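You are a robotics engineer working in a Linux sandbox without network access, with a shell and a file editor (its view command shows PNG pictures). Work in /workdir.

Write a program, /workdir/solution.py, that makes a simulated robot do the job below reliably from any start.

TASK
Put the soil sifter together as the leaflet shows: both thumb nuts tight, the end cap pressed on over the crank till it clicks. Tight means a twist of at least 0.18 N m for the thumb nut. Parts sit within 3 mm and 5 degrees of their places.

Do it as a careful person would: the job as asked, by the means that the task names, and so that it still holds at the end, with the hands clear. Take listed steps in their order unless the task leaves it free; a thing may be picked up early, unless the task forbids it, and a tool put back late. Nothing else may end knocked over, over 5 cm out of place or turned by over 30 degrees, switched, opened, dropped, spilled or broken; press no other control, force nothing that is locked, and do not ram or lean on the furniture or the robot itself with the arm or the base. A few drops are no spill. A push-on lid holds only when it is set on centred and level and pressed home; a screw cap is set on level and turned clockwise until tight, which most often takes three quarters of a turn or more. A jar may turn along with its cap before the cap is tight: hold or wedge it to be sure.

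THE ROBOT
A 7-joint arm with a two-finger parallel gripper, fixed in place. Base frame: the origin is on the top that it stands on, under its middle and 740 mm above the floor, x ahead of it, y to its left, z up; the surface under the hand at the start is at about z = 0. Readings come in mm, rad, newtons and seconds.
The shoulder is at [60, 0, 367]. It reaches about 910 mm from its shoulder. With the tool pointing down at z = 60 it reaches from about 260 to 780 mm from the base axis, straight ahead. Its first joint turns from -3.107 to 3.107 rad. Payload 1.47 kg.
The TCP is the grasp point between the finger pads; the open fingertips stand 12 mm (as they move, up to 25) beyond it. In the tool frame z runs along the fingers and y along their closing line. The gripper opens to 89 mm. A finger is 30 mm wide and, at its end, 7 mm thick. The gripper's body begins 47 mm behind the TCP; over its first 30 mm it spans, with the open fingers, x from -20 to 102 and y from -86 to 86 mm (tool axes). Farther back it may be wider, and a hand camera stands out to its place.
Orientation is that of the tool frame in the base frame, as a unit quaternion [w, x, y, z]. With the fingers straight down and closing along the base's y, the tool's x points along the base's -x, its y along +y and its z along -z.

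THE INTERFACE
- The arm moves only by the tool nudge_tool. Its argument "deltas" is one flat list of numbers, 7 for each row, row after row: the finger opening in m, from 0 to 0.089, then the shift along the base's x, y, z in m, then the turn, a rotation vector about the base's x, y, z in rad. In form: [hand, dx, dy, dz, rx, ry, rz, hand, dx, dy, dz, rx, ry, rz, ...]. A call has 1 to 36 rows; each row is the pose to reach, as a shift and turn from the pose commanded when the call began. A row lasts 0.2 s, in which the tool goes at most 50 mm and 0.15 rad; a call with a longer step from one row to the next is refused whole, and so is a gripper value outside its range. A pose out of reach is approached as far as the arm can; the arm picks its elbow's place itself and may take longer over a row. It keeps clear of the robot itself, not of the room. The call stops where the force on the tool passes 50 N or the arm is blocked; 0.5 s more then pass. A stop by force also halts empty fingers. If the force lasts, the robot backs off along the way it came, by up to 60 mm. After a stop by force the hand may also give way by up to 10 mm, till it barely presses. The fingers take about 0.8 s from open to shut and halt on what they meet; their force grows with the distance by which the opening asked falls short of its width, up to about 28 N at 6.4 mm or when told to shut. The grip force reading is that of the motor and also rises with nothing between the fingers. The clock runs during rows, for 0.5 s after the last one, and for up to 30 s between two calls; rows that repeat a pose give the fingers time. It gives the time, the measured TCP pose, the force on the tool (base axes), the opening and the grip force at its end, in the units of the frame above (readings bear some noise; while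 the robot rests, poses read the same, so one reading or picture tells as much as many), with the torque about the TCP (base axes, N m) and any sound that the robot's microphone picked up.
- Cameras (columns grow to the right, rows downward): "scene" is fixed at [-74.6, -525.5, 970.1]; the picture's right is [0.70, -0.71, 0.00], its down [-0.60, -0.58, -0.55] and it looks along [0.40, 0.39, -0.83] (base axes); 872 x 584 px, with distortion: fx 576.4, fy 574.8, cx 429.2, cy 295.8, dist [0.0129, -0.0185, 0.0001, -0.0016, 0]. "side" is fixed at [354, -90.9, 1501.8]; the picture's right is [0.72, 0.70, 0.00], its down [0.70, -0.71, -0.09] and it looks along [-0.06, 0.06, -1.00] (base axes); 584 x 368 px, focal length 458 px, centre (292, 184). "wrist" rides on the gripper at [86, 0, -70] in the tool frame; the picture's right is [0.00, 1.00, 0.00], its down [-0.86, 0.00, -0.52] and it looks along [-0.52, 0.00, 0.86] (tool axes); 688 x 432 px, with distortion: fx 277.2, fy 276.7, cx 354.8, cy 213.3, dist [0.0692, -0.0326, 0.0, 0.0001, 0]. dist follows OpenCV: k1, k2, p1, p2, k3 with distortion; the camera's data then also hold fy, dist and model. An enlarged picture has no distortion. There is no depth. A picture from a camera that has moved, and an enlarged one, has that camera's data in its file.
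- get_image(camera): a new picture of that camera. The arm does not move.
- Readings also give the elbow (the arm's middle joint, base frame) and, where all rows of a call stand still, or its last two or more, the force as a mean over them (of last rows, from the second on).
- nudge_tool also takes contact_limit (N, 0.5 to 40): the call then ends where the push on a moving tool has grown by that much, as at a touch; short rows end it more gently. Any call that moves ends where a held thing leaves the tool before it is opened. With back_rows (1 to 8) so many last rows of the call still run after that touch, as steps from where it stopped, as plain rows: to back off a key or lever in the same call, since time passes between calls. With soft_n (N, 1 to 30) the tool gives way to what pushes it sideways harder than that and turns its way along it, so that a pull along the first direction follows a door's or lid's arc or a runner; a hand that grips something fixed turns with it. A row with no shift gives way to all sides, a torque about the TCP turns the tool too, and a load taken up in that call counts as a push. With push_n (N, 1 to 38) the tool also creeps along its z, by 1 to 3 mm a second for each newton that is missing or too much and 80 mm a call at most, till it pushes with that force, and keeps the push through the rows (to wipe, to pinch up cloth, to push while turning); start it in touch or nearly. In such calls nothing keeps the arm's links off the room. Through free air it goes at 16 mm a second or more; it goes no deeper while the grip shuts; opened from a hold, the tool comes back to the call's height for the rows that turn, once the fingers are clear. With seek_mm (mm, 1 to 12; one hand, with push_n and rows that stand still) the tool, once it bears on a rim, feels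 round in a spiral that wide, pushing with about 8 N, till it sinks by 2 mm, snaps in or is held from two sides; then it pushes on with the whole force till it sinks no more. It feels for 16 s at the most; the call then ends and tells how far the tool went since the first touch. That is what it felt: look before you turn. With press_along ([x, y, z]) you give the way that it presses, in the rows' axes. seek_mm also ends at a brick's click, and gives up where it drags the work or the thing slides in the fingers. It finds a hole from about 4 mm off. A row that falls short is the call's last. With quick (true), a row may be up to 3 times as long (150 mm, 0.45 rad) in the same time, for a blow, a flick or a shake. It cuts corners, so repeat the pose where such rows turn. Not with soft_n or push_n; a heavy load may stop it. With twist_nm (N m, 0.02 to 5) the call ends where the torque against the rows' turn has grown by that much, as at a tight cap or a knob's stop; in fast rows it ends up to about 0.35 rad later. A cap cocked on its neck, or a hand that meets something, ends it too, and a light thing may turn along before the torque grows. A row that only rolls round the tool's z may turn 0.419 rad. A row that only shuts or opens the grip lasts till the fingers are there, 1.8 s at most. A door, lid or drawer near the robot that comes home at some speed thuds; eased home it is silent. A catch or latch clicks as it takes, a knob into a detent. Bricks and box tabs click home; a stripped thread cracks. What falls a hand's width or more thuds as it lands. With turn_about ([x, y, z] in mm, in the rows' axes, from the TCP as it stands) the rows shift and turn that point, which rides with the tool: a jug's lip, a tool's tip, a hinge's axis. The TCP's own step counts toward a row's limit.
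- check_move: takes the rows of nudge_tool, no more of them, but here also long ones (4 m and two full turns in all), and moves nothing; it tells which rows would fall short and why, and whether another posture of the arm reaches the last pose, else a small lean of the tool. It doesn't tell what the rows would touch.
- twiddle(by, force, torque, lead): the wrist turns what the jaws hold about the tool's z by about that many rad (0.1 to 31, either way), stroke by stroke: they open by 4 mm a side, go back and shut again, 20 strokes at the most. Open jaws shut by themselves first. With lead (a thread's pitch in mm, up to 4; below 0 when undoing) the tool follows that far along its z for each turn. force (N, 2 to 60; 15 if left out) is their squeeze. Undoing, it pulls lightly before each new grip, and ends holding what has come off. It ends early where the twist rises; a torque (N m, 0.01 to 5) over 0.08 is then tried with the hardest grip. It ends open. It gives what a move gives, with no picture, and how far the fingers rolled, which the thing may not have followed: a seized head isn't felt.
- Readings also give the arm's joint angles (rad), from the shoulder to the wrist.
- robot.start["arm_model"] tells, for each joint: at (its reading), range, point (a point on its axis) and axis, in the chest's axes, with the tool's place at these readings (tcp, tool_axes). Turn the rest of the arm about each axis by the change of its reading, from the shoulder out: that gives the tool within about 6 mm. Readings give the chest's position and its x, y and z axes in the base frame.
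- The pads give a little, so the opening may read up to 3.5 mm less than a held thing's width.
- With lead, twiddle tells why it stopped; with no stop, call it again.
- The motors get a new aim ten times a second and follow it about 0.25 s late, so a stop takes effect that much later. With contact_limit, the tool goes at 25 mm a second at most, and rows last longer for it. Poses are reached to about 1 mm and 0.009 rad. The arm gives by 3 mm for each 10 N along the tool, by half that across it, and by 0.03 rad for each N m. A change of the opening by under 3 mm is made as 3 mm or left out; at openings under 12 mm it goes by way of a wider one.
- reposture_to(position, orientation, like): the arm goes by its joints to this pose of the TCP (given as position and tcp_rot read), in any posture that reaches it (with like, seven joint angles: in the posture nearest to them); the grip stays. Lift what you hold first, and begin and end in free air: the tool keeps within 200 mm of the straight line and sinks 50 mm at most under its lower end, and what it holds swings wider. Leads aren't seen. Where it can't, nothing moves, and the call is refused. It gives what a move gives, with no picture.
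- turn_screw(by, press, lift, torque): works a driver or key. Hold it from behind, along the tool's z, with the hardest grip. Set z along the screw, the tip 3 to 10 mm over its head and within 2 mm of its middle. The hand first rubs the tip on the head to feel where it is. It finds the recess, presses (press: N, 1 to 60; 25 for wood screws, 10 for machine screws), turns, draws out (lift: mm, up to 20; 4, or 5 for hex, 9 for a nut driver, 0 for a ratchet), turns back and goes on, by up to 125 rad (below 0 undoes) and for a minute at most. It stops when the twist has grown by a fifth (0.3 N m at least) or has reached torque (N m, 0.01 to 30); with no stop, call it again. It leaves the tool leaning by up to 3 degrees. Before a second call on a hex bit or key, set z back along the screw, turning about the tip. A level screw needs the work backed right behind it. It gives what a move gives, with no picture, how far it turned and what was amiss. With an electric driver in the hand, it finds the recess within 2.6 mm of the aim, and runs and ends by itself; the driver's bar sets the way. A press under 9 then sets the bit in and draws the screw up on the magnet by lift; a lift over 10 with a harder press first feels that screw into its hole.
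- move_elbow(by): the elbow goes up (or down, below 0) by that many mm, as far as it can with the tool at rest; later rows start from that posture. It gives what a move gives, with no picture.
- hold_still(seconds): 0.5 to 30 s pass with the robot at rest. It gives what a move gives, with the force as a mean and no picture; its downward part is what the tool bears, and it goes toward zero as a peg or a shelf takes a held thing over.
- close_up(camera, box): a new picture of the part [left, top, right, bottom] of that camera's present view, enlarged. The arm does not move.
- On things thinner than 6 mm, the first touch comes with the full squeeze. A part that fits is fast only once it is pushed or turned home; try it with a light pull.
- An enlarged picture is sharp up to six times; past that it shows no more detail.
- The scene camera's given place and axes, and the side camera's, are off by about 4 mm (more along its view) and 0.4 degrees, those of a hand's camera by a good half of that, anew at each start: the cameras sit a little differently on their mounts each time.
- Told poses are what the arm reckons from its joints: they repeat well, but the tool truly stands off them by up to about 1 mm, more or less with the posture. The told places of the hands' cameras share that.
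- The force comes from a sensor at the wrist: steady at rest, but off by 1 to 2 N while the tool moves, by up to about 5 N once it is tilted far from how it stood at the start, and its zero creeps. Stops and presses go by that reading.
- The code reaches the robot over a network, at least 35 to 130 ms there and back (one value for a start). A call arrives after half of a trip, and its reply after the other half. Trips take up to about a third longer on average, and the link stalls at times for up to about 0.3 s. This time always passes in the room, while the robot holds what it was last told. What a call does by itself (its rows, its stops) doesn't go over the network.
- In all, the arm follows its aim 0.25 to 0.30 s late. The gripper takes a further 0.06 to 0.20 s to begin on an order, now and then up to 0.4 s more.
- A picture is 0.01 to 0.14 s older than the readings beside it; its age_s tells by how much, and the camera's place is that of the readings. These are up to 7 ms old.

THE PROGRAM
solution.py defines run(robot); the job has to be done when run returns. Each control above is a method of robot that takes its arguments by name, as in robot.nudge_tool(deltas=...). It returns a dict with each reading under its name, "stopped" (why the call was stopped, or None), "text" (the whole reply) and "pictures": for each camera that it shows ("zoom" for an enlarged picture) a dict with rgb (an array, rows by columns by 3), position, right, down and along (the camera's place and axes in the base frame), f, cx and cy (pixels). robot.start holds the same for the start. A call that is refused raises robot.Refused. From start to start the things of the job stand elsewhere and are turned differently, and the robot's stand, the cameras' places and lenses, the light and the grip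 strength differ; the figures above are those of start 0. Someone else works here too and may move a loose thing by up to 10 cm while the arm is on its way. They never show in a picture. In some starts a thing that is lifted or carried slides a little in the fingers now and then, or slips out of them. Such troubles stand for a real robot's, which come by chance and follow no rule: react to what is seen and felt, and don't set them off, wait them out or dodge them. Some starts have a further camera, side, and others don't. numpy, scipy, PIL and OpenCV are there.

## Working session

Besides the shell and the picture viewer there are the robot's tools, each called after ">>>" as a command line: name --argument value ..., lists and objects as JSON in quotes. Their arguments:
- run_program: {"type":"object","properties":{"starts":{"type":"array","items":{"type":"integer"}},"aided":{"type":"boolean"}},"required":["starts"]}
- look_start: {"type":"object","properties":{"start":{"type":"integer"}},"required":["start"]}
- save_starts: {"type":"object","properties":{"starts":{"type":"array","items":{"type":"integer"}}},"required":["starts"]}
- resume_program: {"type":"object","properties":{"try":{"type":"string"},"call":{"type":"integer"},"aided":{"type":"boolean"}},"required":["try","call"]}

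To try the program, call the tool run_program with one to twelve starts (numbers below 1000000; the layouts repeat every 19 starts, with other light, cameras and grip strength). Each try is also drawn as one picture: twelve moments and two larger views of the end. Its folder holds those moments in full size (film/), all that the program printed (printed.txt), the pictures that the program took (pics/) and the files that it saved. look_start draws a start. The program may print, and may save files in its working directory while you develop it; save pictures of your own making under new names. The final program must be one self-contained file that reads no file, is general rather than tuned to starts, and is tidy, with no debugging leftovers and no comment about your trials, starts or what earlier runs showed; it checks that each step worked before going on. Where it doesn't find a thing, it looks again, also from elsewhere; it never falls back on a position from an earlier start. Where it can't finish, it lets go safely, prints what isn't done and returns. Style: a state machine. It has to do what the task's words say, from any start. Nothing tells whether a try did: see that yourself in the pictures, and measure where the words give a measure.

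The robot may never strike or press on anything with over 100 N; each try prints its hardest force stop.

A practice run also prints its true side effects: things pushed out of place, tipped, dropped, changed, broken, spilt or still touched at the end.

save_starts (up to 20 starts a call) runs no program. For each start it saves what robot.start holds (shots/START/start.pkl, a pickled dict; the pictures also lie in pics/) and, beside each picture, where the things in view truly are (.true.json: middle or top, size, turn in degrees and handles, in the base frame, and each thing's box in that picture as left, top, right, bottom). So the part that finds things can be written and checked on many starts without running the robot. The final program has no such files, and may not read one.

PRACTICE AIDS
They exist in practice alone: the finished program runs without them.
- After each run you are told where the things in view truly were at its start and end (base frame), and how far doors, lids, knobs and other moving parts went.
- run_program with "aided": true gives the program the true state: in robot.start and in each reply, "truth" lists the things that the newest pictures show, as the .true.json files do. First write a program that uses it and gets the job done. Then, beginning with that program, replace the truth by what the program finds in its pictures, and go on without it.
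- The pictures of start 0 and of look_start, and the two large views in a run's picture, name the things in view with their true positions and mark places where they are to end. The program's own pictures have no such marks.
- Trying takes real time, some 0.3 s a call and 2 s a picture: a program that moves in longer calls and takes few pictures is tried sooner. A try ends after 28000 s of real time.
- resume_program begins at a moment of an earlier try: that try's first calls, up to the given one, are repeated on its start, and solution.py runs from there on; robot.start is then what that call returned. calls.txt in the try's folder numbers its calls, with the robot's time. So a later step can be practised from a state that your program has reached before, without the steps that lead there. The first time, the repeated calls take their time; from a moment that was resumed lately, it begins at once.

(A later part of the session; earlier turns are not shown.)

```bash
cd /workdir; cat src/c_vision.py src/d_arm.py
```

```text
# ---------------------------------------------------------------- seeing

NARROWING = np.array([0.6, 0.45, 0.35, 0.25, 0.18, 0.13])


def camera_pose(picture):
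    axes = np.stack([picture["right"], picture["down"], picture["along"]], 1)
    return pose(Rotation.from_matrix(axes).as_matrix(), picture["position"])


class View:
    """A picture of the hand camera, without distortion; mount is how the camera truly sits on the tool."""

    def __init__(self, picture, tool, mount, opening):
        self.tool, self.camera = tool, tool @ mount
        self.focal, self.centre = picture["f"], np.array([picture["cx"], picture["cy"]]) - 0.5
        self.rgb = picture["rgb"]
        self.size = np.array(self.rgb.shape[1::-1])
        self.fingers = finger_shape(opening).moved(tool)
        self.tone = np.log(cv2.GaussianBlur(self.rgb.astype(np.float32), (0, 0), 0.8) + 25)

    def local(self, points):
        return (points - self.camera[:3, 3]) @ self.camera[:3, :3]

    def pixels(self, local):
        return self.focal * local[..., :2] / np.maximum(local[..., 2:], 1.0) + self.centre

    def project(self, points):
        return self.pixels(self.local(points))

    def ray(self, pixel):
        flat = (np.asarray(pixel, float) - self.centre) / self.focal
        return np.concatenate([flat, np.ones(flat.shape[:-1] + (1,))], -1) @ self.camera[:3, :3].T

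    def on_level(self, pixel, z):
        ray = self.ray(pixel)
        return self.camera[:3, 3] + ray * (z - self.camera[2, 3]) / np.minimum(ray[..., 2:], -1e-6)

    def shows(self, pixels, border=0):
        return ((pixels > border) & (pixels < self.size - 1 - border)).all(-1)

    def grain(self, point):
        """Millimetres to a pixel at a point."""
        return max(self.local(point)[2], 1.0) / self.focal

    def facing(self, faces):
        local = self.local(faces)
        return local[((normals(local) * local[:, 0]).sum(1) < 0) & (local[..., 2].min(1) > 5)]

    def silhouette(self, shape):
        mask = np.zeros(self.rgb.shape[:2], np.uint8)
        for corners in np.clip(self.pixels(self.facing(shape.faces)) * 8, -1e6, 1e6).astype(np.int32):
            cv2.fillConvexPoly(mask, corners, 1, cv2.LINE_8, 3)
        return mask > 0

    def hidden(self, points, faces):
        """Which points lie behind any of the faces."""
        local, faces = self.local(points), self.facing(faces)
        spots, corners = self.pixels(local).astype(np.float32), self.pixels(faces).astype(np.float32)
        low, high = corners.min(1), corners.max(1)
        u, v = spots[:, :1], spots[:, 1:]
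        point, face = np.nonzero((u >= low[:, 0]) & (u <= high[:, 0]) & (v >= low[:, 1]) & (v <= high[:, 1]))
        rim, to_spot = (np.roll(corners, -1, 1) - corners)[face], spots[point, None] - corners[face]
        inside = (rim[..., 0] * to_spot[..., 1] - rim[..., 1] * to_spot[..., 0] <= 1e-3).all(1)
        point, face = point[inside], face[inside]
        out = normals(faces)[face]
        share = (out * faces[face, 0]).sum(1) / np.minimum((out * local[point]).sum(1), -1e-9)
        behind = np.zeros(len(points), bool)
        behind[point[(1 - share) * local[point, 2] > 0.6]] = True
        return behind

    def outline(self, shape, others, most):
        """Points on the visible edges of a shape: their places, edges, shares along them and picture normals."""
        front = ((self.camera[:3, 3] - shape.edges.mean(1))[:, None] * shape.sides).sum(-1) > 0
        ends = self.local(shape.edges)
        live = np.nonzero(((front[:, 0] != front[:, 1]) | (shape.creased & front.any(1))) & (ends[..., 2].min(1) > 5))[0]
        ends = self.pixels(ends[live])
        run = ends[:, 1] - ends[:, 0]
        length = np.linalg.norm(run, axis=1) + 1e-9
        weight = np.minimum(length, 900) * (self.shows(ends, -100).any(1) | (length > 200))
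        total = np.cumsum(np.r_[0, weight])
        marks = np.arange(0.5, total[-1], max(3.0, total[-1] / most))
        slot = np.searchsorted(total, marks) - 1
        edge, share = live[slot], (marks - total[slot]) / weight[slot]
        points = shape.edges[edge, 0] + share[:, None] * (shape.edges[edge, 1] - shape.edges[edge, 0])
        across = np.c_[-run[slot, 1], run[slot, 0]] / length[slot, None]
        keep = np.nonzero(self.shows(self.project(points), 5))[0]
        if len(shape.faces):
            keep = keep[~self.hidden(points[keep], np.concatenate([shape.faces, others.faces, self.fingers.faces]))]
        return points[keep], edge[keep], share[keep], across[keep]

    def steps(self, pixels, across, reach, count=4):
        """The strongest steps of tone along each normal: their offsets in pixels and their weights."""
        offsets = np.arange(-reach - 2, reach + 3, dtype=np.float32)
        line = pixels[:, None] + offsets[:, None] * across[:, None]
        along = np.c_[across[:, 1], -across[:, 0]][:, None]
        lanes = [cv2.remap(self.tone, (line + k * along).astype(np.float32), None, cv2.INTER_LINEAR,
                           borderMode=cv2.BORDER_REPLICATE) for k in (-2, 0, 2)]
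        tone = sum(lanes) / 3
        slope = np.linalg.norm(tone[:, 2:] - tone[:, :-2], axis=-1) / 2
        sideways = np.linalg.norm(lanes[2] - lanes[0], axis=-1)[:, 2:-2] / 4
        left, middle, right = slope[:, :-2], slope[:, 1:-1], slope[:, 2:]
        strength = np.where((middle > left) & (middle >= right), np.maximum(middle - 1.5 * sideways - 0.004, 0), 0)
        fine = offsets[2:-2] + 0.5 * (left - right) / np.minimum(left - 2 * middle + right, -1e-9)
        best = np.argsort(-strength * (1 - 0.5 * (offsets[2:-2] / reach) ** 2), axis=1)[:, :count]
        strength = np.take_along_axis(strength, best, 1)
        return np.clip(np.take_along_axis(fine, best, 1), -reach - 1, reach + 1), strength / (strength + 0.025)


class Match:
    """The edge points of a posed shape in one view, with the picture's steps near them."""

    def __init__(self, view, shape, place, others, reach, most):
        points, self.edge, self.share, self.across = view.outline(shape.moved(place), others, most)
        self.view, self.points = view, apply(inverse(place), points)
        self.grain = view.grain(points.mean(0)) if len(points) else 1.0
        if len(points):
            pixels = view.project(points)
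            offsets, self.weights = view.steps(pixels, self.across, int(np.clip(reach / self.grain, 3, 60)))
            self.marks = offsets + (pixels * self.across).sum(1)[:, None]

    def misses(self, place):
        return self.marks - (self.view.project(apply(place, self.points)) * self.across).sum(1)[:, None]

    def pull(self, place, spread):
        """For each point: the miss in mm, its weight, and its slope against a shift of the point."""
        misses = self.misses(place)
        belief = self.weights * np.exp(-0.5 * (misses / max(spread / self.grain, 0.8)) ** 2)
        total = belief.sum(1)
        local = self.view.local(apply(place, self.points))
        slope = np.c_[self.across, -(self.across * local[:, :2]).sum(1) / local[:, 2]] * self.view.focal / local[:, 2:]
        weight = total / (total + 0.25) * min(1.0, 150 / len(total)) / (0.5 + spread) ** 2
        return self.grain * (belief * misses).sum(1) / (total + 1e-9), weight, self.grain * slope

    def support(self, place):
        return (np.minimum(1, 2 * self.weights) * np.exp(-0.5 * (self.misses(place) / max(0.3 / self.grain, 1.1)) ** 2)).max(1)


def fit(shape, place, views, reaches=(6, 3, 1.5), slack=(20, 20, 20, 1, 1, 1), others=None, most=500, pivot=None):
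    """Moves a shape until its edges lie on those of the pictures; gives its pose and the share of edges that agree.

    slack tells how far it may shift (mm) and turn (rad) about the pivot. Each view has a little play of its own.
    """
    others, begin = others or Shape(), place
    pivot = shape.faces.mean((0, 1)) if pivot is None else pivot
    stiffness = np.diag(1 / np.square(np.r_[slack, np.full(3 * len(views), 0.25 if len(views) > 1 else 0.01)]))
    plays = np.zeros((len(views), 3))
    for reach in reaches:
        matches = [(i, Match(view, shape, shift(*plays[i]) @ place, others, reach, most)) for i, view in enumerate(views)]
        matches = [(i, match) for i, match in matches if len(match.points) > 5]
        if not matches:
            return place, 0.0
        for spread in reach * NARROWING:
            middle = apply(place, pivot)
            drift = np.r_[middle - apply(begin, pivot), turn_vector(place[:3, :3] @ begin[:3, :3].T), plays.ravel()]
            matrix, vector = stiffness.copy(), -stiffness @ drift
            for i, match in matches:
                miss, weight, slope = match.pull(shift(*plays[i]) @ place, spread)
                slope = slope @ match.view.camera[:3, :3].T
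                rows = np.zeros((len(miss), len(drift)))
                rows[:, :6] = np.c_[slope, np.cross(apply(place, match.points) - middle, slope)]
                rows[:, 6 + 3 * i:9 + 3 * i] = slope
                matrix += rows.T @ (rows * weight[:, None])
                vector += rows.T @ (weight * miss)
            step = np.linalg.solve(matrix, vector)
            place = shift(*(middle + step[:3])) @ pose(turn(step[3:6])) @ shift(*-middle) @ place
            plays = plays + step[6:].reshape(-1, 3)
    return place, float(np.concatenate([match.support(shift(*plays[i]) @ place) for i, match in matches]).mean())


def calibrate(shape, place, views, mount):
    """Finds how the hand camera truly sits, from views of the open fingers and of a shape that stands on the table."""
    stiffness = np.diag(1 / np.square([30, 30, 1, 0.002, 0.002, 1, 3, 3, 3, 0.006, 0.006, 0.006]))
    place, total = pose(about_z(heading(place[:3, 0])), place[:3, 3] * (1, 1, 0)), np.zeros(12)
    for reach in (7, 5, 3, 2, 1.2):
        matches = [(Match(view, shape, place, Shape(), reach, 700), None) for view in views]
        matches += [(Match(view, finger_edges(), view.tool, Shape(), reach, 100), view.tool) for view in views]
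        for spread in reach * NARROWING:
            matrix, vector = stiffness.copy(), -stiffness @ total
            for match, tool in (entry for entry in matches if len(entry[0].points) > 5):
                at = place if tool is None else tool
                miss, weight, slope = match.pull(at, spread)
                points, outer = apply(at, match.points), slope @ match.view.camera[:3, :3].T * (tool is None)
                rows = np.c_[outer, np.cross(points - place[:3, 3], outer), -slope, -np.cross(match.view.local(points), slope)]
                matrix += rows.T @ (rows * weight[:, None])
                vector += rows.T @ (weight * miss)
            step = np.linalg.solve(matrix, vector)
            total += step
            place = pose(turn(step[3:6]) @ place[:3, :3], place[:3, 3] + step[:3])
            mount = mount @ pose(turn(step[9:]), step[6:9])
            for view in views:
                view.camera = view.tool @ mount
    return pose(about_z(heading(place[:3, 0])), place[:3, 3] * (1, 1, 0)), mount


# ---------------------------------------------------------------- the robot's own shape

SHOULDER = np.array([60.0, 0.0, 367.0])
UPPER_ARM = np.array([52.5, 0.0, 293.0])
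FOREARM = np.array([-77.5, 0.0, 342.5])
WRIST_TO_TCP = np.array([-76.0, 0.0, 246.8])
FLANGE = np.diag([-1.0, -1.0, 1.0])
JOINT_LOW = np.array([-3.054, -2.024, -3.054, -0.052, -3.054, -1.658, -3.054])
JOINT_HIGH = np.array([3.054, 2.059, 3.054, 3.159, 3.054, 3.106, 3.054])
PEDESTAL = [box((-142, 142), (-134, 218), (62, 100)), tube(0, 110, (0, 62)), tube(0, 36, (100, 1300), -106, 171)]
COLUMN = [tube(0, 64, (100, 300), 60), tube(0, 92, (270, 430), 60)]
TABLE = box((-3000, 3000), (-3000, 3000), (-500, 0))
FULL_OPENING = 89.0
PAD_HALF = 15.5


def fingertip(opening):
    """How far the fingertips stand beyond the TCP."""
    return math.sqrt(55 ** 2 - ((opening - 18) / 2) ** 2) - 30.6


def lattice(xs, ys, zs, radius=0.0):
    return [(x, y, z, radius) for x in xs for y in ys for z in zs]


def finger_balls(opening):
    tip, balls = fingertip(opening), []
    for side in (-1, 1):
        inner = side * opening / 2
        balls += lattice(np.linspace(-PAD_HALF, PAD_HALF, 8), (inner, inner + 7.5 * side), tip - np.linspace(0, 41, 10))
        balls += lattice((-5, 0, 5), (inner + 10 * side,), tip - np.arange(13, 42, 5), 4.5)
        balls += lattice((-7, 7), (inner + 7 * side,), (tip - 50,), 11)
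    return np.array(balls)


def palm_balls(opening):
    tip, balls = fingertip(opening), []
    knuckle = np.array([66 + 0.36 * (opening - 30), tip - 71 - 0.17 * (opening - 30)])
    for side in (-1, 1):
        for far in (np.array([opening / 2 + 12, tip - 46]), np.array([45, -88])):
            balls += [(0, side * y, z, 10) for y, z in np.linspace(knuckle - (7, 0), far, 4)]
    balls += lattice((-3, 16), np.linspace(-36, 36, 5), (-64,), 17)
    balls += lattice((3,), (-22, 0, 22), (-88, -112, -136), 38) + lattice((0,), (-10, 0), (-168,), 46)
    balls += lattice((-45,), (-8, 8), (-93, -111), 17)
    balls += [(93, 0, -84, 22), (72, 0, -102, 9), (60, 0, -111, 9), (48, 0, -120, 9)]
    return np.array(balls)


def hand_balls(opening):
    return np.vstack([finger_balls(opening), palm_balls(opening)])


def link_frames(q):
    upper = about_z(q[..., 0]) @ about_y(q[..., 1]) @ about_z(q[..., 2])
    fore = upper @ about_y(q[..., 3])
    wrist = fore @ about_z(q[..., 4]) @ about_y(q[..., 5])
    elbow_at = SHOULDER + upper @ UPPER_ARM
    return upper, fore, wrist, elbow_at, elbow_at + fore @ FOREARM


def tool_pose(q):
    _, _, wrist, _, wrist_at = link_frames(q)
    return pose(wrist @ about_z(q[6]) @ FLANGE, wrist_at + wrist @ WRIST_TO_TCP)


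def link_balls(q):
    """Balls round the elbow, the forearm and the wrist, for one posture or many."""
    upper, fore, wrist, elbow_at, wrist_at = link_frames(q)
    spots = [(elbow_at - 110 * upper[..., 2], 75), (elbow_at, 85), (elbow_at + fore @ (-77.5, 0, 90), 60),
             (elbow_at + fore @ (-77.5, 0, 170), 58), (elbow_at + fore @ (-77.5, 0, 255), 62), (wrist_at, 66),
             (wrist_at + wrist @ (-76, 0, 0), 56), (wrist_at + wrist @ (-76, 0, 50), 44)]
    return np.stack([np.concatenate([at, np.full(at.shape[:-1] + (1,), size)], -1) for at, size in spots], -2)


def postures(tool, margin=0.08):
    """All postures that reach a tool pose, sampled over the last joint."""
    q7 = np.linspace(JOINT_LOW[6], JOINT_HIGH[6], 120)
    wrist = tool[:3, :3] @ FLANGE @ about_z(-q7)
    span = tool[:3, 3] - wrist @ WRIST_TO_TCP - SHOULDER
    bend = ((span ** 2).sum(1) - UPPER_ARM @ UPPER_ARM - FOREARM @ FOREARM) / (2 * norm(UPPER_ARM) * norm(FOREARM))
    q4 = np.arccos(np.clip(bend, -1, 1)) + angle_between(UPPER_ARM, FOREARM)
    in_fore = about_y(-q4) @ UPPER_ARM + FOREARM
    in_wrist = np.einsum("nji,nj->ni", wrist, span)
    sine = -in_wrist[:, 1] / in_fore[:, 0]
    real = (np.abs(bend) < 0.985) & (np.abs(sine) < 1)
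    q7, q4, wrist, in_fore, in_wrist, sine = (a[real] for a in (q7, q4, wrist, in_fore, in_wrist, sine))
    found = []
    for q5 in (np.arcsin(sine), wrap(PI - np.arcsin(sine))):
        q6 = wrap(np.arctan2(in_fore[:, 0] * np.cos(q5), in_fore[:, 2]) - np.arctan2(in_wrist[:, 0], in_wrist[:, 2]))
        upper = wrist @ about_y(-q6) @ about_z(-q5) @ about_y(-q4)
        for sign in (1, -1):
            q1 = np.arctan2(sign * upper[:, 1, 2], sign * upper[:, 0, 2])
            q3 = np.arctan2(sign * upper[:, 2, 1], -sign * upper[:, 2, 0])
            found.append(np.stack([q1, sign * np.arccos(np.clip(upper[:, 2, 2], -1, 1)), q3, q4, q5, q6, q7], 1))
    found = np.concatenate(found)
    return found[joint_room(found) > margin]


def joint_room(q):
    return np.minimum(q - JOINT_LOW, JOINT_HIGH - q).min(-1)


def awkwardness(q):
    """Low for an elbow that stands high, with untwisted links and joints far from their ends."""
    room = np.minimum(q - JOINT_LOW, JOINT_HIGH - q)
    ends = (np.maximum(0, np.array([0.5, 0.5, 0.5, 0.25, 0.5, 0.4, 0.8]) - room) ** 2).sum(-1)
    twist = q[..., 2] ** 2 + q[..., 4] ** 2 + 16 * np.minimum(0, q[..., 1] + 0.6) ** 2
    return (660 - link_frames(q)[3][..., 2]) / 120 + 0.25 * twist + 10 * ends


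def follow(q, goal):
    """The postures along a straight tool path from q, or None where a joint would meet its end."""
    begin, q, trail = tool_pose(q), np.array(q, float), []
    distance, angle = gap(begin, goal)
    for share in np.linspace(0, 1, 2 + int(max(distance / 30, angle / 0.2)))[1:]:
        aim = blend(begin, goal, share)
        for _ in range(10):
            upper, fore, wrist, elbow_at, wrist_at = link_frames(q)
            tcp = wrist_at + wrist @ WRIST_TO_TCP
            error = np.r_[(aim[:3, 3] - tcp) / 300, turn_vector(aim[:3, :3] @ (wrist @ about_z(q[6]) @ FLANGE).T)]
            if norm(error) < 2e-3:
                break
            axes = np.array([Z, about_z(q[0])[:, 1], upper[:, 2], upper[:, 1], fore[:, 2], wrist[:, 1], wrist[:, 2]])
            levers = tcp - np.array([SHOULDER, SHOULDER, SHOULDER, elbow_at, wrist_at, wrist_at, tcp])
            jacobian = np.vstack([np.cross(axes, levers).T / 300, axes.T])
            step = jacobian.T @ np.linalg.solve(jacobian @ jacobian.T + 1e-4 * np.eye(6), error)
            q = q + step * min(1.0, 0.3 / np.abs(step).max())
        if norm(error) > 1e-2 or joint_room(q) < 0.03:
            return None
        trail.append(q)
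    return np.array(trail)


def course(begin, goal, rise, bulge, laps):
    """Tool poses that lead up from begin, round the robot's column and down to goal."""
    def polar(tool):
        outward = tool[:3, 3] - SHOULDER
        return heading(outward), norm(outward[:2]), pose(about_z(-heading(outward)) @ tool[:3, :3])

    (from_angle, from_radius, from_rot), (to_angle, to_radius, to_rot) = polar(begin), polar(goal)
    heights = [begin[2, 3], goal[2, 3]] if rise is None else [max(begin[2, 3], goal[2, 3]) + rise] * 2
    swell = bulge * (330 - (from_radius + to_radius) / 2)
    twist = norm(turn_vector(to_rot[:3, :3] @ from_rot[:3, :3].T) + 2 * PI * laps * Z)
    length = abs(to_angle - from_angle) * 400 + abs(to_radius - from_radius) + 2 * abs(swell) + np.ptp(heights)
    over = []
    for share in np.linspace(0, 1, 5 + int(max(length / 45, twist / 0.25))):
        angle = from_angle + share * (to_angle - from_angle)
        radius = from_radius + share * (to_radius - from_radius) + swell * math.sin(PI * share)
        at = SHOULDER * (1, 1, 0) + radius * direction(angle) + np.interp(share, (0, 1), heights) * Z
        over.append(pose(about_z(angle + 2 * PI * laps * share) @ blend(from_rot, to_rot, share)[:3, :3], at))

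    def straight(a, b):
        return [blend(a, b, share) for share in np.linspace(0, 1, 2 + int(gap(a, b)[0] / 35))[1:]]

    return straight(begin, over[0]) + over[1:] + straight(over[-1], goal)


class Planner:
    """Finds postures and joint paths that keep the arm, the hand and its load off given solids."""

    def __init__(self, solids, opening=FULL_OPENING, load=None):
        self.solids, self.loaded = solids + PEDESTAL + COLUMN, load is not None
        self.balls = np.vstack([hand_balls(opening), load]) if self.loaded else hand_balls(opening)

    def hand_gap(self, tool):
        return float(clearance(carry(tool, self.balls), self.solids))

    def link_gap(self, q):
        return clearance(link_balls(q), self.solids)

    def choices(self, tool):
        """The clear postures at a tool pose, and what each costs."""
        found = postures(tool)
        if not len(found):
            return found, np.zeros(0)
        room = self.link_gap(found)
        cost = awkwardness(found) + np.maximum(0, 40 - room) / 25
        good = (room > 6) & (cost < 12)
        return found[good], cost[good]

    def best(self, found, cost, visits):
        """The cheapest of some postures from which straight moves lead through the poses in visits."""
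        tried = []
        for index in np.argsort(cost):
            if len(tried) > 5 or not np.isfinite(cost[index]):
                break
            if all(np.abs(found[index] - other).max() > 0.3 for other in tried):
                if self.reaches(found[index], visits):
                    return index
                tried.append(found[index])
        return None

    def reaches(self, q, visits):
        for tool in visits:
            trail = follow(q, tool)
            if trail is None or self.link_gap(trail).min() < 2:
                return False
            q = trail[-1]
        return True

    def effort(self, tool, visits=()):
        """How awkward the best posture at a tool pose is; infinite where there is none."""
        found, cost = self.choices(tool)
        index = self.best(found, cost, visits)
        return math.inf if index is None else float(cost[index])

    def clear(self, tools, ends):
        """Whether the hand keeps its distance; near a tight end of the way it may be as tight."""
        for tool in sorted(tools, key=lambda tool: tool[2, 3]):
            need = min([20.0] + [room - 1.5 + 0.1 * gap(tool, end)[0] for end, room in ends])
            if self.hand_gap(tool) < need:
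                return False
        return True

    def thread(self, q, tools, visits, ends):
        """The cheapest chain of postures through tool poses, and its cost; the wrist may flip over on the way."""
        layers, links, total = [q[None]], [], np.zeros(1)
        for tool in tools:
            found, cost = self.choices(tool)
            steps = np.abs(found[:, None] - layers[-1])
            flip = (found[:, 5, None] * layers[-1][:, 5] < 0) & (steps[..., :4].max(-1) < 0.9) & (self.hand_gap(tool) > 45)
            toll = np.where(steps.max(-1) < 0.7, 0, np.where(flip, 1 + 2 * steps[..., 5], np.inf))
            ahead = total + toll + np.sqrt((steps ** 2).sum(-1))
            live = np.isfinite(ahead).any(1)
            if not live.any():
                return None, math.inf
            links.append(ahead[live].argmin(1))
            layers.append(found[live])
            total = ahead[live].min(1) + 0.04 * cost[live]
        weight = 1.5 if self.loaded else 5.0
        total = total + weight * (cost[live] - cost.min())
        index = self.best(layers[-1], total, visits)
        if index is None:
            return None, math.inf
        chain, price = [layers[-1][index]], total[index]
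        for layer, link in zip(layers[-2::-1], links[::-1]):
            index = link[index]
            pieces = np.linspace(chain[-1], layer[index], 2 + int(np.abs(layer[index] - chain[-1]).max() / 0.7))
            if len(pieces) > 2 and not all(self.direct(a, b, ends) for a, b in zip(pieces, pieces[1:])):
                return None, math.inf
            chain += list(pieces[1:])
        return chain[::-1], price

    def direct(self, a, b, ends):
        """Whether one move of the joints from a to b is clear and keeps near the straight line."""
        line = np.linspace(a, b, 3 + int(np.abs(b - a).max() / 0.07))
        tools = [tool_pose(q) for q in line]
        at = np.array([tool[:3, 3] for tool in tools])
        lean = np.array([math.acos(np.clip(-tool[2, 2], -1, 1)) for tool in tools])
        if (np.linalg.norm(at - np.linspace(at[0], at[-1], len(at)), axis=1).max() > 130
                or at[:, 2].min() < at[[0, -1], 2].min() - 30
                or lean.max() > lean[[0, -1]].max() + (0.2 if self.loaded else 0.6)):
            return False
        room = self.link_gap(line)
        return room.min() >= min(10.0, room[[0, -1]].min() - 2) and self.clear(tools[1:-1], ends)

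    def shortened(self, chain, ends):
        way, index = [], 0
        while index < len(chain) - 1:
            ahead = len(chain) - 1
            while ahead > index + 1 and not self.direct(chain[index], chain[ahead], ends):
                ahead -= 1 + (ahead - index) // 6
            way.append(chain[ahead])
            index = ahead
        return way

    def ways(self, q, goal, visits):
        """Yields clear ways to a tool pose, as lists of postures, the easiest first."""
        begin = tool_pose(q)
        ends = [(tool, self.hand_gap(tool)) for tool in (begin, goal)]
        found = []
        for toll, (rise, bulge) in enumerate(itertools.product((None, 0, 40, 90, 160, 250), (0, 1, 1.6))):
            for laps in (0, -1, 1):
                tools = course(begin, goal, rise, bulge, laps)
                if all(price > 0.25 * (len(tools) + toll) + 2 for price, _ in found) and self.clear(tools[:-1], ends):
                    chain, price = self.thread(q, tools, visits, ends)
                    if chain is not None:
                        found.append((price + 0.25 * toll, chain))
            found.sort(key=lambda way: way[0])
            while found and (found[0][0] < 7 + toll or toll == 17):
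                yield self.shortened(found.pop(0)[1], ends)


class Arm:
    """The robot's controls, in poses rather than rows."""

    def __init__(self, robot):
        self.robot = robot
        self.grip = min(FULL_OPENING, robot.start["opening"])
        self.note(robot.start)

    def note(self, reading):
        self.tool, self.q = reading_pose(reading), np.array(reading["joint angles"])
        self.opening, self.torque = reading["opening"], np.array(reading["wrist_torque"])
        self.force = np.array(reading.get("mean force", reading["ft_force"]))
        self.stopped, self.heard = reading["stopped"] or "", str(reading.get("heard", ""))
        self.fell_short = "out of reach" in reading["text"]

    def rows(self, steps, **options):
        """Runs rows given as (shift, turn) from the commanded pose."""
        deltas = [float(v) for move, roll in steps for v in (self.grip / 1000, *np.asarray(move) / 1000, *roll)]
        self.note(self.robot.nudge_tool(deltas=deltas, **options))

    def nudge(self, move=(0, 0, 0), roll=(0, 0, 0), pace=20.0, rest=0, **options):
        """Shifts and turns the tool from its commanded pose, by pace mm a row at the most."""
        move, roll = np.asarray(move, float), np.asarray(roll, float)
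        count = max(1, math.ceil(norm(move) / pace), math.ceil(norm(roll) / 0.12))
        while True:
            now = min(count, 36 - rest)
            shares = [min(i, now) / count for i in range(1, now + rest + 1)]
            self.rows([(move * s, roll * s) for s in shares], **options)
            if now == count or self.stopped or self.fell_short:
                return
            move, roll, count = move * (1 - now / count), roll * (1 - now / count), count - now

    def go(self, goal, **options):
        """A straight move to a pose."""
        self.nudge(goal[:3, 3] - self.tool[:3, 3], turn_vector(goal[:3, :3] @ self.tool[:3, :3].T), **options)

    def set_grip(self, opening):
        self.grip = float(np.clip(opening, 0, FULL_OPENING))
        self.nudge()

    def reposture(self, q):
        tool = tool_pose(q)
        x, y, z, w = Rotation.from_matrix(tool[:3, :3]).as_quat().tolist()
        self.note(self.robot.reposture_to(position=tool[:3, 3].tolist(), orientation=[w, x, y, z], like=q.tolist()))

    def travel(self, planner, goal, visits=()):
        """Goes through free air to a tool pose from which those in visits are in reach; false if there is no way."""
        for attempt in range(4):
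            way = next(itertools.islice(planner.ways(self.q, goal, visits), attempt, None), None)
            if way is None:
                break
            try:
                for q in way:
                    self.reposture(q)
                    if self.stopped:
                        raise Setback("the arm was stopped on its way: " + self.stopped)
                return True
            except self.robot.Refused:
                continue
        return False
```

```bash
cd /workdir; cat src/e_parts.py src/f_eye.py src/g_find.py
```

```text
# ---------------------------------------------------------------- the sifter's parts

STUD = 94.2
BOARD_TOP = 9.0
BLADE = np.array([(15.6, 0.0), (33.4, 3.1), (49.8, 11.9), (62.3, 26.1)])
AROUND = np.arange(24) * PI / 12


class Site:
    """Where the pads may take a part: its width, the heights of the faces, and the closing headings."""

    def __init__(self, width, heights, headings=AROUND, x=0.0):
        self.width, self.heights, self.headings, self.x = width, heights, np.asarray(headings), x


class Kind:
    """A part as the leaflet shows it, with its origin at the bottom of its axis.

    mark is the piece that shows its colour, folds its symmetry (0 if round), and rests the directions
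    that may point up when it lies about. The first site is the one to hold it by when it is put in.
    """

    def __init__(self, name, colour, shape, solids, folds, mark=None, rests=(Z,), sites=(), seat=0.0):
        self.name, self.colour, self.shape, self.solids, self.folds = name, colour, shape, solids, folds
        self.mark, self.rests, self.sites, self.seat = mark or shape, [unit(up) for up in rests], sites, seat
        points = np.concatenate([shape.edges[:, 0] + share * (shape.edges[:, 1] - shape.edges[:, 0])
                                 for share in np.linspace(0, 1, 12)])
        self.corners = points[ConvexHull(points).vertices]
        self.middle = (points.min(0) + points.max(0)) / 2
        self.radius = float(np.linalg.norm(self.corners - self.middle, axis=1).max())
        cells = np.unique(np.round(points / max(5.0, self.radius / 6)), axis=0, return_index=True)[1]
        self.balls = np.c_[points[cells], np.zeros(len(cells))]


def stand_kind():
    post = (block((STUD - 8.2, STUD + 8.6), (-11.5, 11.5), (7.4, 117))
            + lathe([(3.9, 117), (3.9, 135), (2.9, 136), (0, 136)], 20, STUD))
    shape = (block((-110, 110), (-80, 80), (0, 7.4)) + repeated(post, 2)
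             + lathe([(79, 7.4), (79, 66.3), (75.5, 66.3), (75.5, 7.4), (70, 7.4)], 64))
    solids = [box((-110, 110), (-80, 80), (0, 8)), tube(75, 79, (0, 68))]
    for x in (-STUD, STUD):
        solids += [box((x - 8.5, x + 8.5), (-12, 12), (0, 118)), tube(0, 4, (118, 136), x)]
    return Kind("stand", "green", shape, solids, 2, block((-110, 110), (-80, 80), (0, 30)))


def drum_kind():
    shape = (lathe([(67.2, 13), (67.2, 0), (72, 0), (72, 10), (79, 10), (79, 13), (75.1, 13), (75.1, 52), (72.5, 52),
                    (72.5, 13), (67.2, 13), (67.2, 12)], 64)
             + repeated(block((-3.75, 3.75), (11, 68), (7, 12.4)), 3)
             + lathe([(0, 7.3), (12.1, 7.3), (12.1, 13), (6, 13), (6, 45.5), (4.5, 47), (0, 47)]))
    solids = [tube(72, 75.5, (0, 52)), tube(0, 79, (7, 13)), tube(0, 6, (13, 47))]
    return Kind("drum", "steel", shape, solids, 3, lathe([(76.5, 52), (71.5, 52)], 64), sites=[Site(12, (17, 44))], seat=58)


def mesh_kind():
    shape = (lathe([(64.9, 0), (71, 0), (71, 4.5), (64.9, 4.5), (64.9, 0)], 64)
             + lathe([(12.1, 2), (12.1, 20), (6.3, 20), (6.3, 5)]))
    solids = [tube(0, 71, (0, 4)), tube(0, 12, (0, 20))]
    return Kind("mesh", "blue", shape, solids, 0, sites=[Site(24, (7, 20))], seat=71)


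def paddle_kind():
    blade = sum((slab(a, b, 3, 0, 17.7) for a, b in zip(BLADE, BLADE[1:])), Shape())
    shape = (repeated(blade, 2) + block((-4.55, 4.55), (-4.55, 4.55), (59, 76))
             + lathe([(6.55, 21), (6.55, 14.4), (8, 12.9), (12.5, 12.9), (12.5, 37), (6.55, 37), (6.55, 57.8), (5.3, 59), (0, 59)])
             + lathe([(3.1, 76), (3.1, 85.5), (2.6, 86), (0, 86)], 20))
    solids = [tube(0, 12.5, (13, 37)), tube(0, 6.5, (37, 59)), box((-4.5, 4.5), (-4.5, 4.5), (59, 86))]
    for (a, b), side in itertools.product(zip(np.vstack([(10, 0), BLADE]), BLADE), (0, PI)):
        solids.append(Box((norm(b - a), 3, 17.7), spin(side) @ pose(about_z(heading(b - a)), (*(a + b) / 2, 8.85))))
    sites = [Site(9, (60.5, 76), AROUND[::6]), Site(13, (39, 58), AROUND + 0.13), Site(25, (20, 37), AROUND + 0.13)]
    mark = repeated(blade, 2) + lathe([(0, 13), (12.5, 13), (12.5, 37), (0, 37)])
    return Kind("paddle", "red", shape, solids, 2, mark, (Z, direction(1.967)), sites, seat=78)


def bridge_kind():
    bend = circle(6, 16)
    corners = [bend[np.arange(4 * i, 4 * i + 5) % 16] + np.multiply(signs, (104, 8))
               for i, signs in enumerate([(1, 1), (-1, 1), (-1, -1), (1, -1)])]
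    shape = prism(np.vstack(corners), 0, 10)
    for x, radius in ((0, 6.95), (STUD, 4.4), (-STUD, 4.4)):
        shape = shape + mouth(circle(radius) + (x, 0), 10, 1)
    return Kind("bridge", "green", shape, [box((-110, 110), (-14, 14), (0, 10))], 2,
                sites=[Site(28, (-2, 10), (PI / 2, -PI / 2))], seat=118)


def crank_kind():
    hole = oblong((-4.8, 4.8), (-4.8, 4.8))
    knob = lathe([(0, 14.6), (6.8, 14.6), (10.5, 19.5), (10.5, 43.6), (7, 47.9), (0, 47.9)], 32, 57.2)
    shape = (block((-10.7, 10.7), (-10.7, 10.7), (0, 17)) + mouth(hole, 17, 1) + mouth(hole, 0, -1)
             + block((10.7, 65.8), (-6.6, 6.6), (8.1, 14.5)) + knob)
    solids = [box((-11, 11), (-11, 11), (0, 17)), box((11, 66), (-6.3, 6.3), (7.7, 15.4)), tube(0, 10.5, (15, 48), 57.2)]
    sites = [Site(22, (2.5, 17), (PI / 2, -PI / 2)), Site(21, (20, 44), x=57.2)]
    return Kind("crank", "brown", shape, solids, 1, knob, ((-0.14, 0, 1), Y, -Y, (0.55, 0, -1)), sites, seat=137)


def nut_kind():
    angles = np.radians([30 * rib + offset for rib in range(12) for offset in (-10, -5, 5, 10)])
    rays = np.c_[np.cos(angles), np.sin(angles)]
    ribs = rays * np.tile([13.6, 14.6, 14.6, 13.6], 12)[:, None]
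    shape = loft([at_height(outline, z) for outline, z in [
        (4.3 * rays, 3), (4.3 * rays, 0.6), (4.8 * rays, 0), (8 * rays, 0), (8 * rays, 4), (ribs, 4), (ribs, 16),
        (4.15 * rays, 16), (4.15 * rays, 13)]])
    solids = [tube(0, 14.5, (4, 16)), tube(0, 8, (0, 4))]
    rests = (Z, (0.5, 0, 1), (1, 0, 0.9), X, (0.5, 0, -1), -Z)
    return Kind("thumb nut", "black", shape, solids, 12, None, rests, [Site(29, (3, 16))], seat=128)


def cap_kind():
    shape = lathe([(3.9, 8), (3.9, 0.9), (5, 0), (10, 0), (10, 13), (7, 16), (0, 16)])
    rests = (Z, (0.6, 0, 1), X, (0.6, 0, -1), -Z)
    return Kind("end cap", "yellow", shape, [tube(0, 10, (0, 16))], 0, None, rests, [Site(20, (3, 13))], seat=155)


def board_kind(fitted):
    """A parts board; one of the two is fitted with a peg, a block and two bars for the bridge."""
    solids = [box((-160, 160), (-150, 150), (0, BOARD_TOP))]
    if fitted:
        solids += [tube(0, 6, (0, 38), 86, 66), box((70, 100), (-106, -84), (0, 18))]
        solids += [box((-146, -96), (y - 6, y + 6), (0, 21)) for y in (-60, 60)]
    return Kind("board", "wood", block((-160, 160), (-150, 150), (0, BOARD_TOP)), solids, 4)


def leaflet_kind():
    """The leaflet on its easel, with the origin at the middle of its foot and x pointing behind it."""
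    lean = pose(about_y(0.52))
    face = block((0, 2), (-210, 210), (2, 304)).moved(lean)
    solids = [box((-2, 120), (-214, 214), (-20, 310)).moved(lean), box((0, 200), (-214, 214), (0, 10))]
    return Kind("leaflet", "white", face, solids, 1)


BOARDS, LEAFLET = (board_kind(False), board_kind(True)), leaflet_kind()
STAND, DRUM, MESH, PADDLE = stand_kind(), drum_kind(), mesh_kind(), paddle_kind()
BRIDGE, NUT, CRANK, CAP = bridge_kind(), nut_kind(), crank_kind(), cap_kind()


# ---------------------------------------------------------------- the hand camera

DOWN = np.diag([1.0, -1.0, -1.0])
GLANCES = ((-0.7, 0.0), (-0.45, 0.0), (-0.7, -0.35), (0.0, 0.4), (0.55, 0.8), (0.75, 1.0))


class Eye:
    """Aims the hand camera and takes enlarged pictures with it."""

    def __init__(self, robot, arm):
        self.robot, self.arm = robot, arm
        self.lens = robot.start["pictures"]["wrist"]
        self.on_tool = inverse(arm.tool) @ View(self.lens).told
        self.mount = np.eye(4)

    def shoot(self, point=None, radius=0.0):
        """A picture of a ball of the room, or of the whole view."""
        size = np.array(self.lens["rgb"].shape[1::-1], float)
        middle, half = size / 2, size / 2
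        if point is not None:
            local = apply(inverse(self.arm.tool @ self.on_tool), point)
            flat, (k1, k2) = local[:2] / local[2], self.lens["dist"][:2]
            half = size / 2 * np.clip(2 * radius * self.lens["f"] * (1 + flat @ flat) / local[2] / size[1], 1 / 6, 1)
            pixel = self.lens["f"] * flat * (1 + k1 * (flat @ flat) + k2 * (flat @ flat) ** 2) + (self.lens["cx"], self.lens["cy"])
            middle = np.clip(pixel, half, size - half)
        reply = self.robot.close_up(camera="wrist", box=np.r_[middle - half, middle + half].tolist())
        return View(reply["pictures"]["zoom"], self.mount, finger_shape(self.arm.opening).moved(self.arm.tool))

    def station(self, point, distance, side, slant, pitch):
        """The tool pose whose camera, on the given side of the hand, sees a point at a slant from the vertical."""
        rot = about_z(side) @ about_y(-pitch) @ DOWN
        sight = math.sin(slant) * direction(side) - math.cos(slant) * Z
        return pose(rot, point - distance * sight - rot @ self.on_tool[:3, 3])

    def vantages(self, planner, point, distance, earlier, screens):
        """Yields tool poses with a free sight of a point, from other directions than the earlier views."""
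        outward, ranked = heading(point - SHOULDER), []
        for side, (slant, pitch), stretch in itertools.product(outward + AROUND[::2] + 0.2, GLANCES, (1, 1.35)):
            tool = self.station(point, distance * stretch, side, slant, pitch)
            camera = (tool @ self.on_tool)[:3, 3]
            apart = min([angle_between(camera - point, view.camera[:3, 3] - point) for view in earlier], default=PI)
            way, twist = gap(tool, self.arm.tool)
            cost = way / 400 + twist / 2 + abs(pitch) + 3 * (stretch - 1) + 8 * max(0.0, 0.85 - apart)
            ranked.append((cost + max(0.0, abs(wrap(side - outward)) - 1.8), tool, camera))
        found = []
        for cost, tool, camera in sorted(ranked, key=lambda entry: entry[0]):
            while found and found[0][0] < cost + 0.6:
                yield found.pop(0)[1]
            if planner.hand_gap(tool) > 22:
                sight = np.c_[np.linspace(point, camera, 24)[2:], np.zeros(22)]
                effort = planner.effort(tool) + max(0.0, 12 - float(clearance(sight, screens + PEDESTAL + COLUMN))) / 3
                if effort < math.inf:
                    found = sorted(found + [(cost + effort, tool)], key=lambda entry: entry[0])
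        yield from (tool for _, tool in found)

    def visit(self, planner, point, radius, earlier=(), screens=()):
        """Goes to look at a ball of the room from a new direction."""
        for tool in itertools.islice(self.vantages(planner, point, 165 + radius, earlier, list(screens)), 4):
            if self.arm.travel(planner, tool):
                return self.shoot(point, radius)
        raise Setback("found no place to look from")


# ---------------------------------------------------------------- finding things

def tints(rgb, blur):
    """Per pixel: the logarithms of red to green, of blue to green, and of the brightness."""
    logs = np.log(cv2.GaussianBlur(rgb.astype(np.float32), (0, 0), blur) + 6)
    return np.stack([logs[..., 0] - logs[..., 1], logs[..., 2] - logs[..., 1], logs.mean(-1)], -1)


def colour_cast(views):
    """The tint of grey things in this light."""
    samples = np.concatenate([tints(view.rgb, 1.0)[::4, ::4].reshape(-1, 3) for view in views])
    samples, cast = samples[samples[:, 2] > np.percentile(samples[:, 2], 35), :2], np.zeros(2)
    for radius in (0.3, 0.2, 0.12, 0.08):
        cast = np.median(samples[np.linalg.norm(samples - cast, axis=1) < radius], 0)
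    return np.r_[cast, 0].astype(np.float32)


def ramp(value, zero, one):
    return np.clip((value - zero) / (one - zero), 0, 1)


def grown(mask, cells):
    return cv2.dilate(mask, cv2.getStructuringElement(cv2.MORPH_ELLIPSE, (2 * round(cells) + 1,) * 2))


def likeness(colour, tint, cell):
    """How much each cell of a chart looks like a colour, from 0 to 1."""
    red, blue, light = np.moveaxis(tint, -1, 0)
    if colour == "green":
        return ramp(red, -0.05, -0.12) * ramp(blue, 0.15, 0.05)
    if colour == "blue":
        return ramp(blue, 0.12, 0.3)
    if colour == "red":
        return ramp(red + 0.45 * blue, 0.25, 0.45)
    if colour == "yellow":
        return ramp(blue + red, -0.25, -0.45) * ramp(red, 0.0, 0.1)
    if colour == "wood":
        return ramp(red, 0.05, 0.11) * ramp(blue, -0.08, -0.17) * ramp(blue, -0.6, -0.45)
    if colour == "brown":
        near_red = grown(likeness("red", tint, cell), 5 / cell)
        return ramp(red + 0.45 * blue, 0.07, 0.115) * ramp(red, 0.17, 0.23) * ramp(blue, -0.1, -0.2) * (1 - near_red)
    grey = ramp(np.hypot(red, 0.7 * blue), 0.18, 0.09)
    if colour == "steel":
        slope = np.hypot(*np.gradient(light)) / cell
        return grey * slope / (slope + 0.02)
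    square = np.ones((round(50 / cell),) * 2, np.uint8)
    return grey * ramp(cv2.morphologyEx(light, cv2.MORPH_CLOSE, square) - light, 0.15, 0.5)


class Chart:
    """What some views show of a colour, laid onto a square of a level plane."""

    def __init__(self, views, cast, colour, middle, half, screen):
        self.cell = float(np.clip(half / 150, 1.0, 2.5))
        ticks = np.arange(-half, half, self.cell)
        self.points = middle + ticks[:, None, None] * Y + ticks[None, :, None] * X
        self.sum, self.count = np.zeros((2, len(ticks), len(ticks)), np.float32)
        for view in views:
            pixels = view.project(self.points).astype(np.float32)
            free = (~view.silhouette(view.fingers + screen)).astype(np.float32)
            seen = cv2.remap(free, pixels, None, cv2.INTER_NEAREST) * (view.local(self.points)[..., 2] > 20)
            if seen.any():
                tint = tints(view.rgb, max(0.6, 0.4 * self.cell / view.grain(self.points[seen > 0].mean(0)))) - cast
                tint = cv2.remap(tint, pixels, None, cv2.INTER_LINEAR, borderMode=cv2.BORDER_REPLICATE)
                self.sum += seen * likeness(colour, tint, self.cell)
                self.count += seen

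    def contrast(self, mark):
        """For each cell: how much more of the colour lies under a mark set there than round it."""
        half = int((np.abs(mark.faces[..., :2]).max() + 14) / self.cell)
        inside = np.zeros((2 * half + 1,) * 2, np.uint8)
        for corners in ((mark.faces[..., :2] / self.cell + half) * 8).astype(np.int32):
            cv2.fillConvexPoly(inside, corners, 1, cv2.LINE_8, 3)

        def mean(mask):
            weights = mask.astype(np.float32) / mask.sum()
            total, count = (cv2.filter2D(a, -1, weights, borderType=cv2.BORDER_CONSTANT) for a in (self.sum, self.count))
            return total / (count + 0.3)

        return mean(inside) - mean(grown(inside, 12 / self.cell) - grown(inside, 4 / self.cell))


def attitudes(kind, up):
    """The distinct ways in which a kind may be turned while the given direction of it points up."""
    span = 2 * PI / (kind.folds or 24) if abs(up[2]) > 0.999 else 2 * PI
    step = PI / 18 if kind.radius > 100 else PI / 12 if kind.radius > 30 else PI / 6
    return [pose(about_z(angle) @ swing(up, Z)) for angle in np.arange(0, span - 1e-6, step)]


def guesses(kind, views, cast, middle, half, screen, allowed, grounds):
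    """For each attitude of a kind: how much its colour stands out at best, and its pose there."""
    found = []
    spot = (kind.mark.faces.min((0, 1)) + kind.mark.faces.max((0, 1))) / 2
    for up in kind.rests:
        height = spot @ up - (kind.corners @ up).min()
        charts = [Chart(views, cast, kind.colour, np.r_[middle[:2], ground + height], half, screen) for ground in grounds]
        open_cells = allowed(charts[0].points)
        for turned in attitudes(kind, up):
            turned = turned @ shift(*-spot)
            contrast = np.where(open_cells, [chart.contrast(kind.mark.moved(turned)) for chart in charts], -1)
            level, *cell = np.unravel_index(contrast.argmax(), contrast.shape)
            found.append((float(contrast.max()), shift(*charts[level].points[tuple(cell)]) @ turned))
    return sorted(found, key=lambda guess: -guess[0])


def locate(kind, views, tries, others=None):
    """Fits a kind from several first guesses; gives the best pose and the share of its edges that agree."""
    def best(places, reaches, most, count):
        fits = [fit(kind.shape, place, views, reaches, (12, 12, 12, 0.25, 0.25, 0.5), others, most) for place in places]
        return sorted(fits, key=lambda result: -result[1])[:count]

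    reach = min(9.0, 3 + kind.radius / 8)
    rough = [place for place, _ in best(tries, (reach, reach / 2), 120, 8)]
    if kind.folds > 3:
        rough += [place @ spin(PI / kind.folds) for place in rough]
    place, score = best(rough, (reach / 2, 2, 1.2), 350, 1)[0]
    for _ in range(3):
        shaken = [shift(*(sign * reach / 2 * axis)) @ place for axis in (X, Y, Z) for sign in (-1, 1)]
        shaken += [place @ spin(sign * 2 / kind.radius) for sign in (-1, 1)]
        other, better = best(shaken, (reach / 2, 2, 1.2), 350, 1)[0]
        if better < score + 0.02:
            break
        place, score = other, better
    return place, score
```

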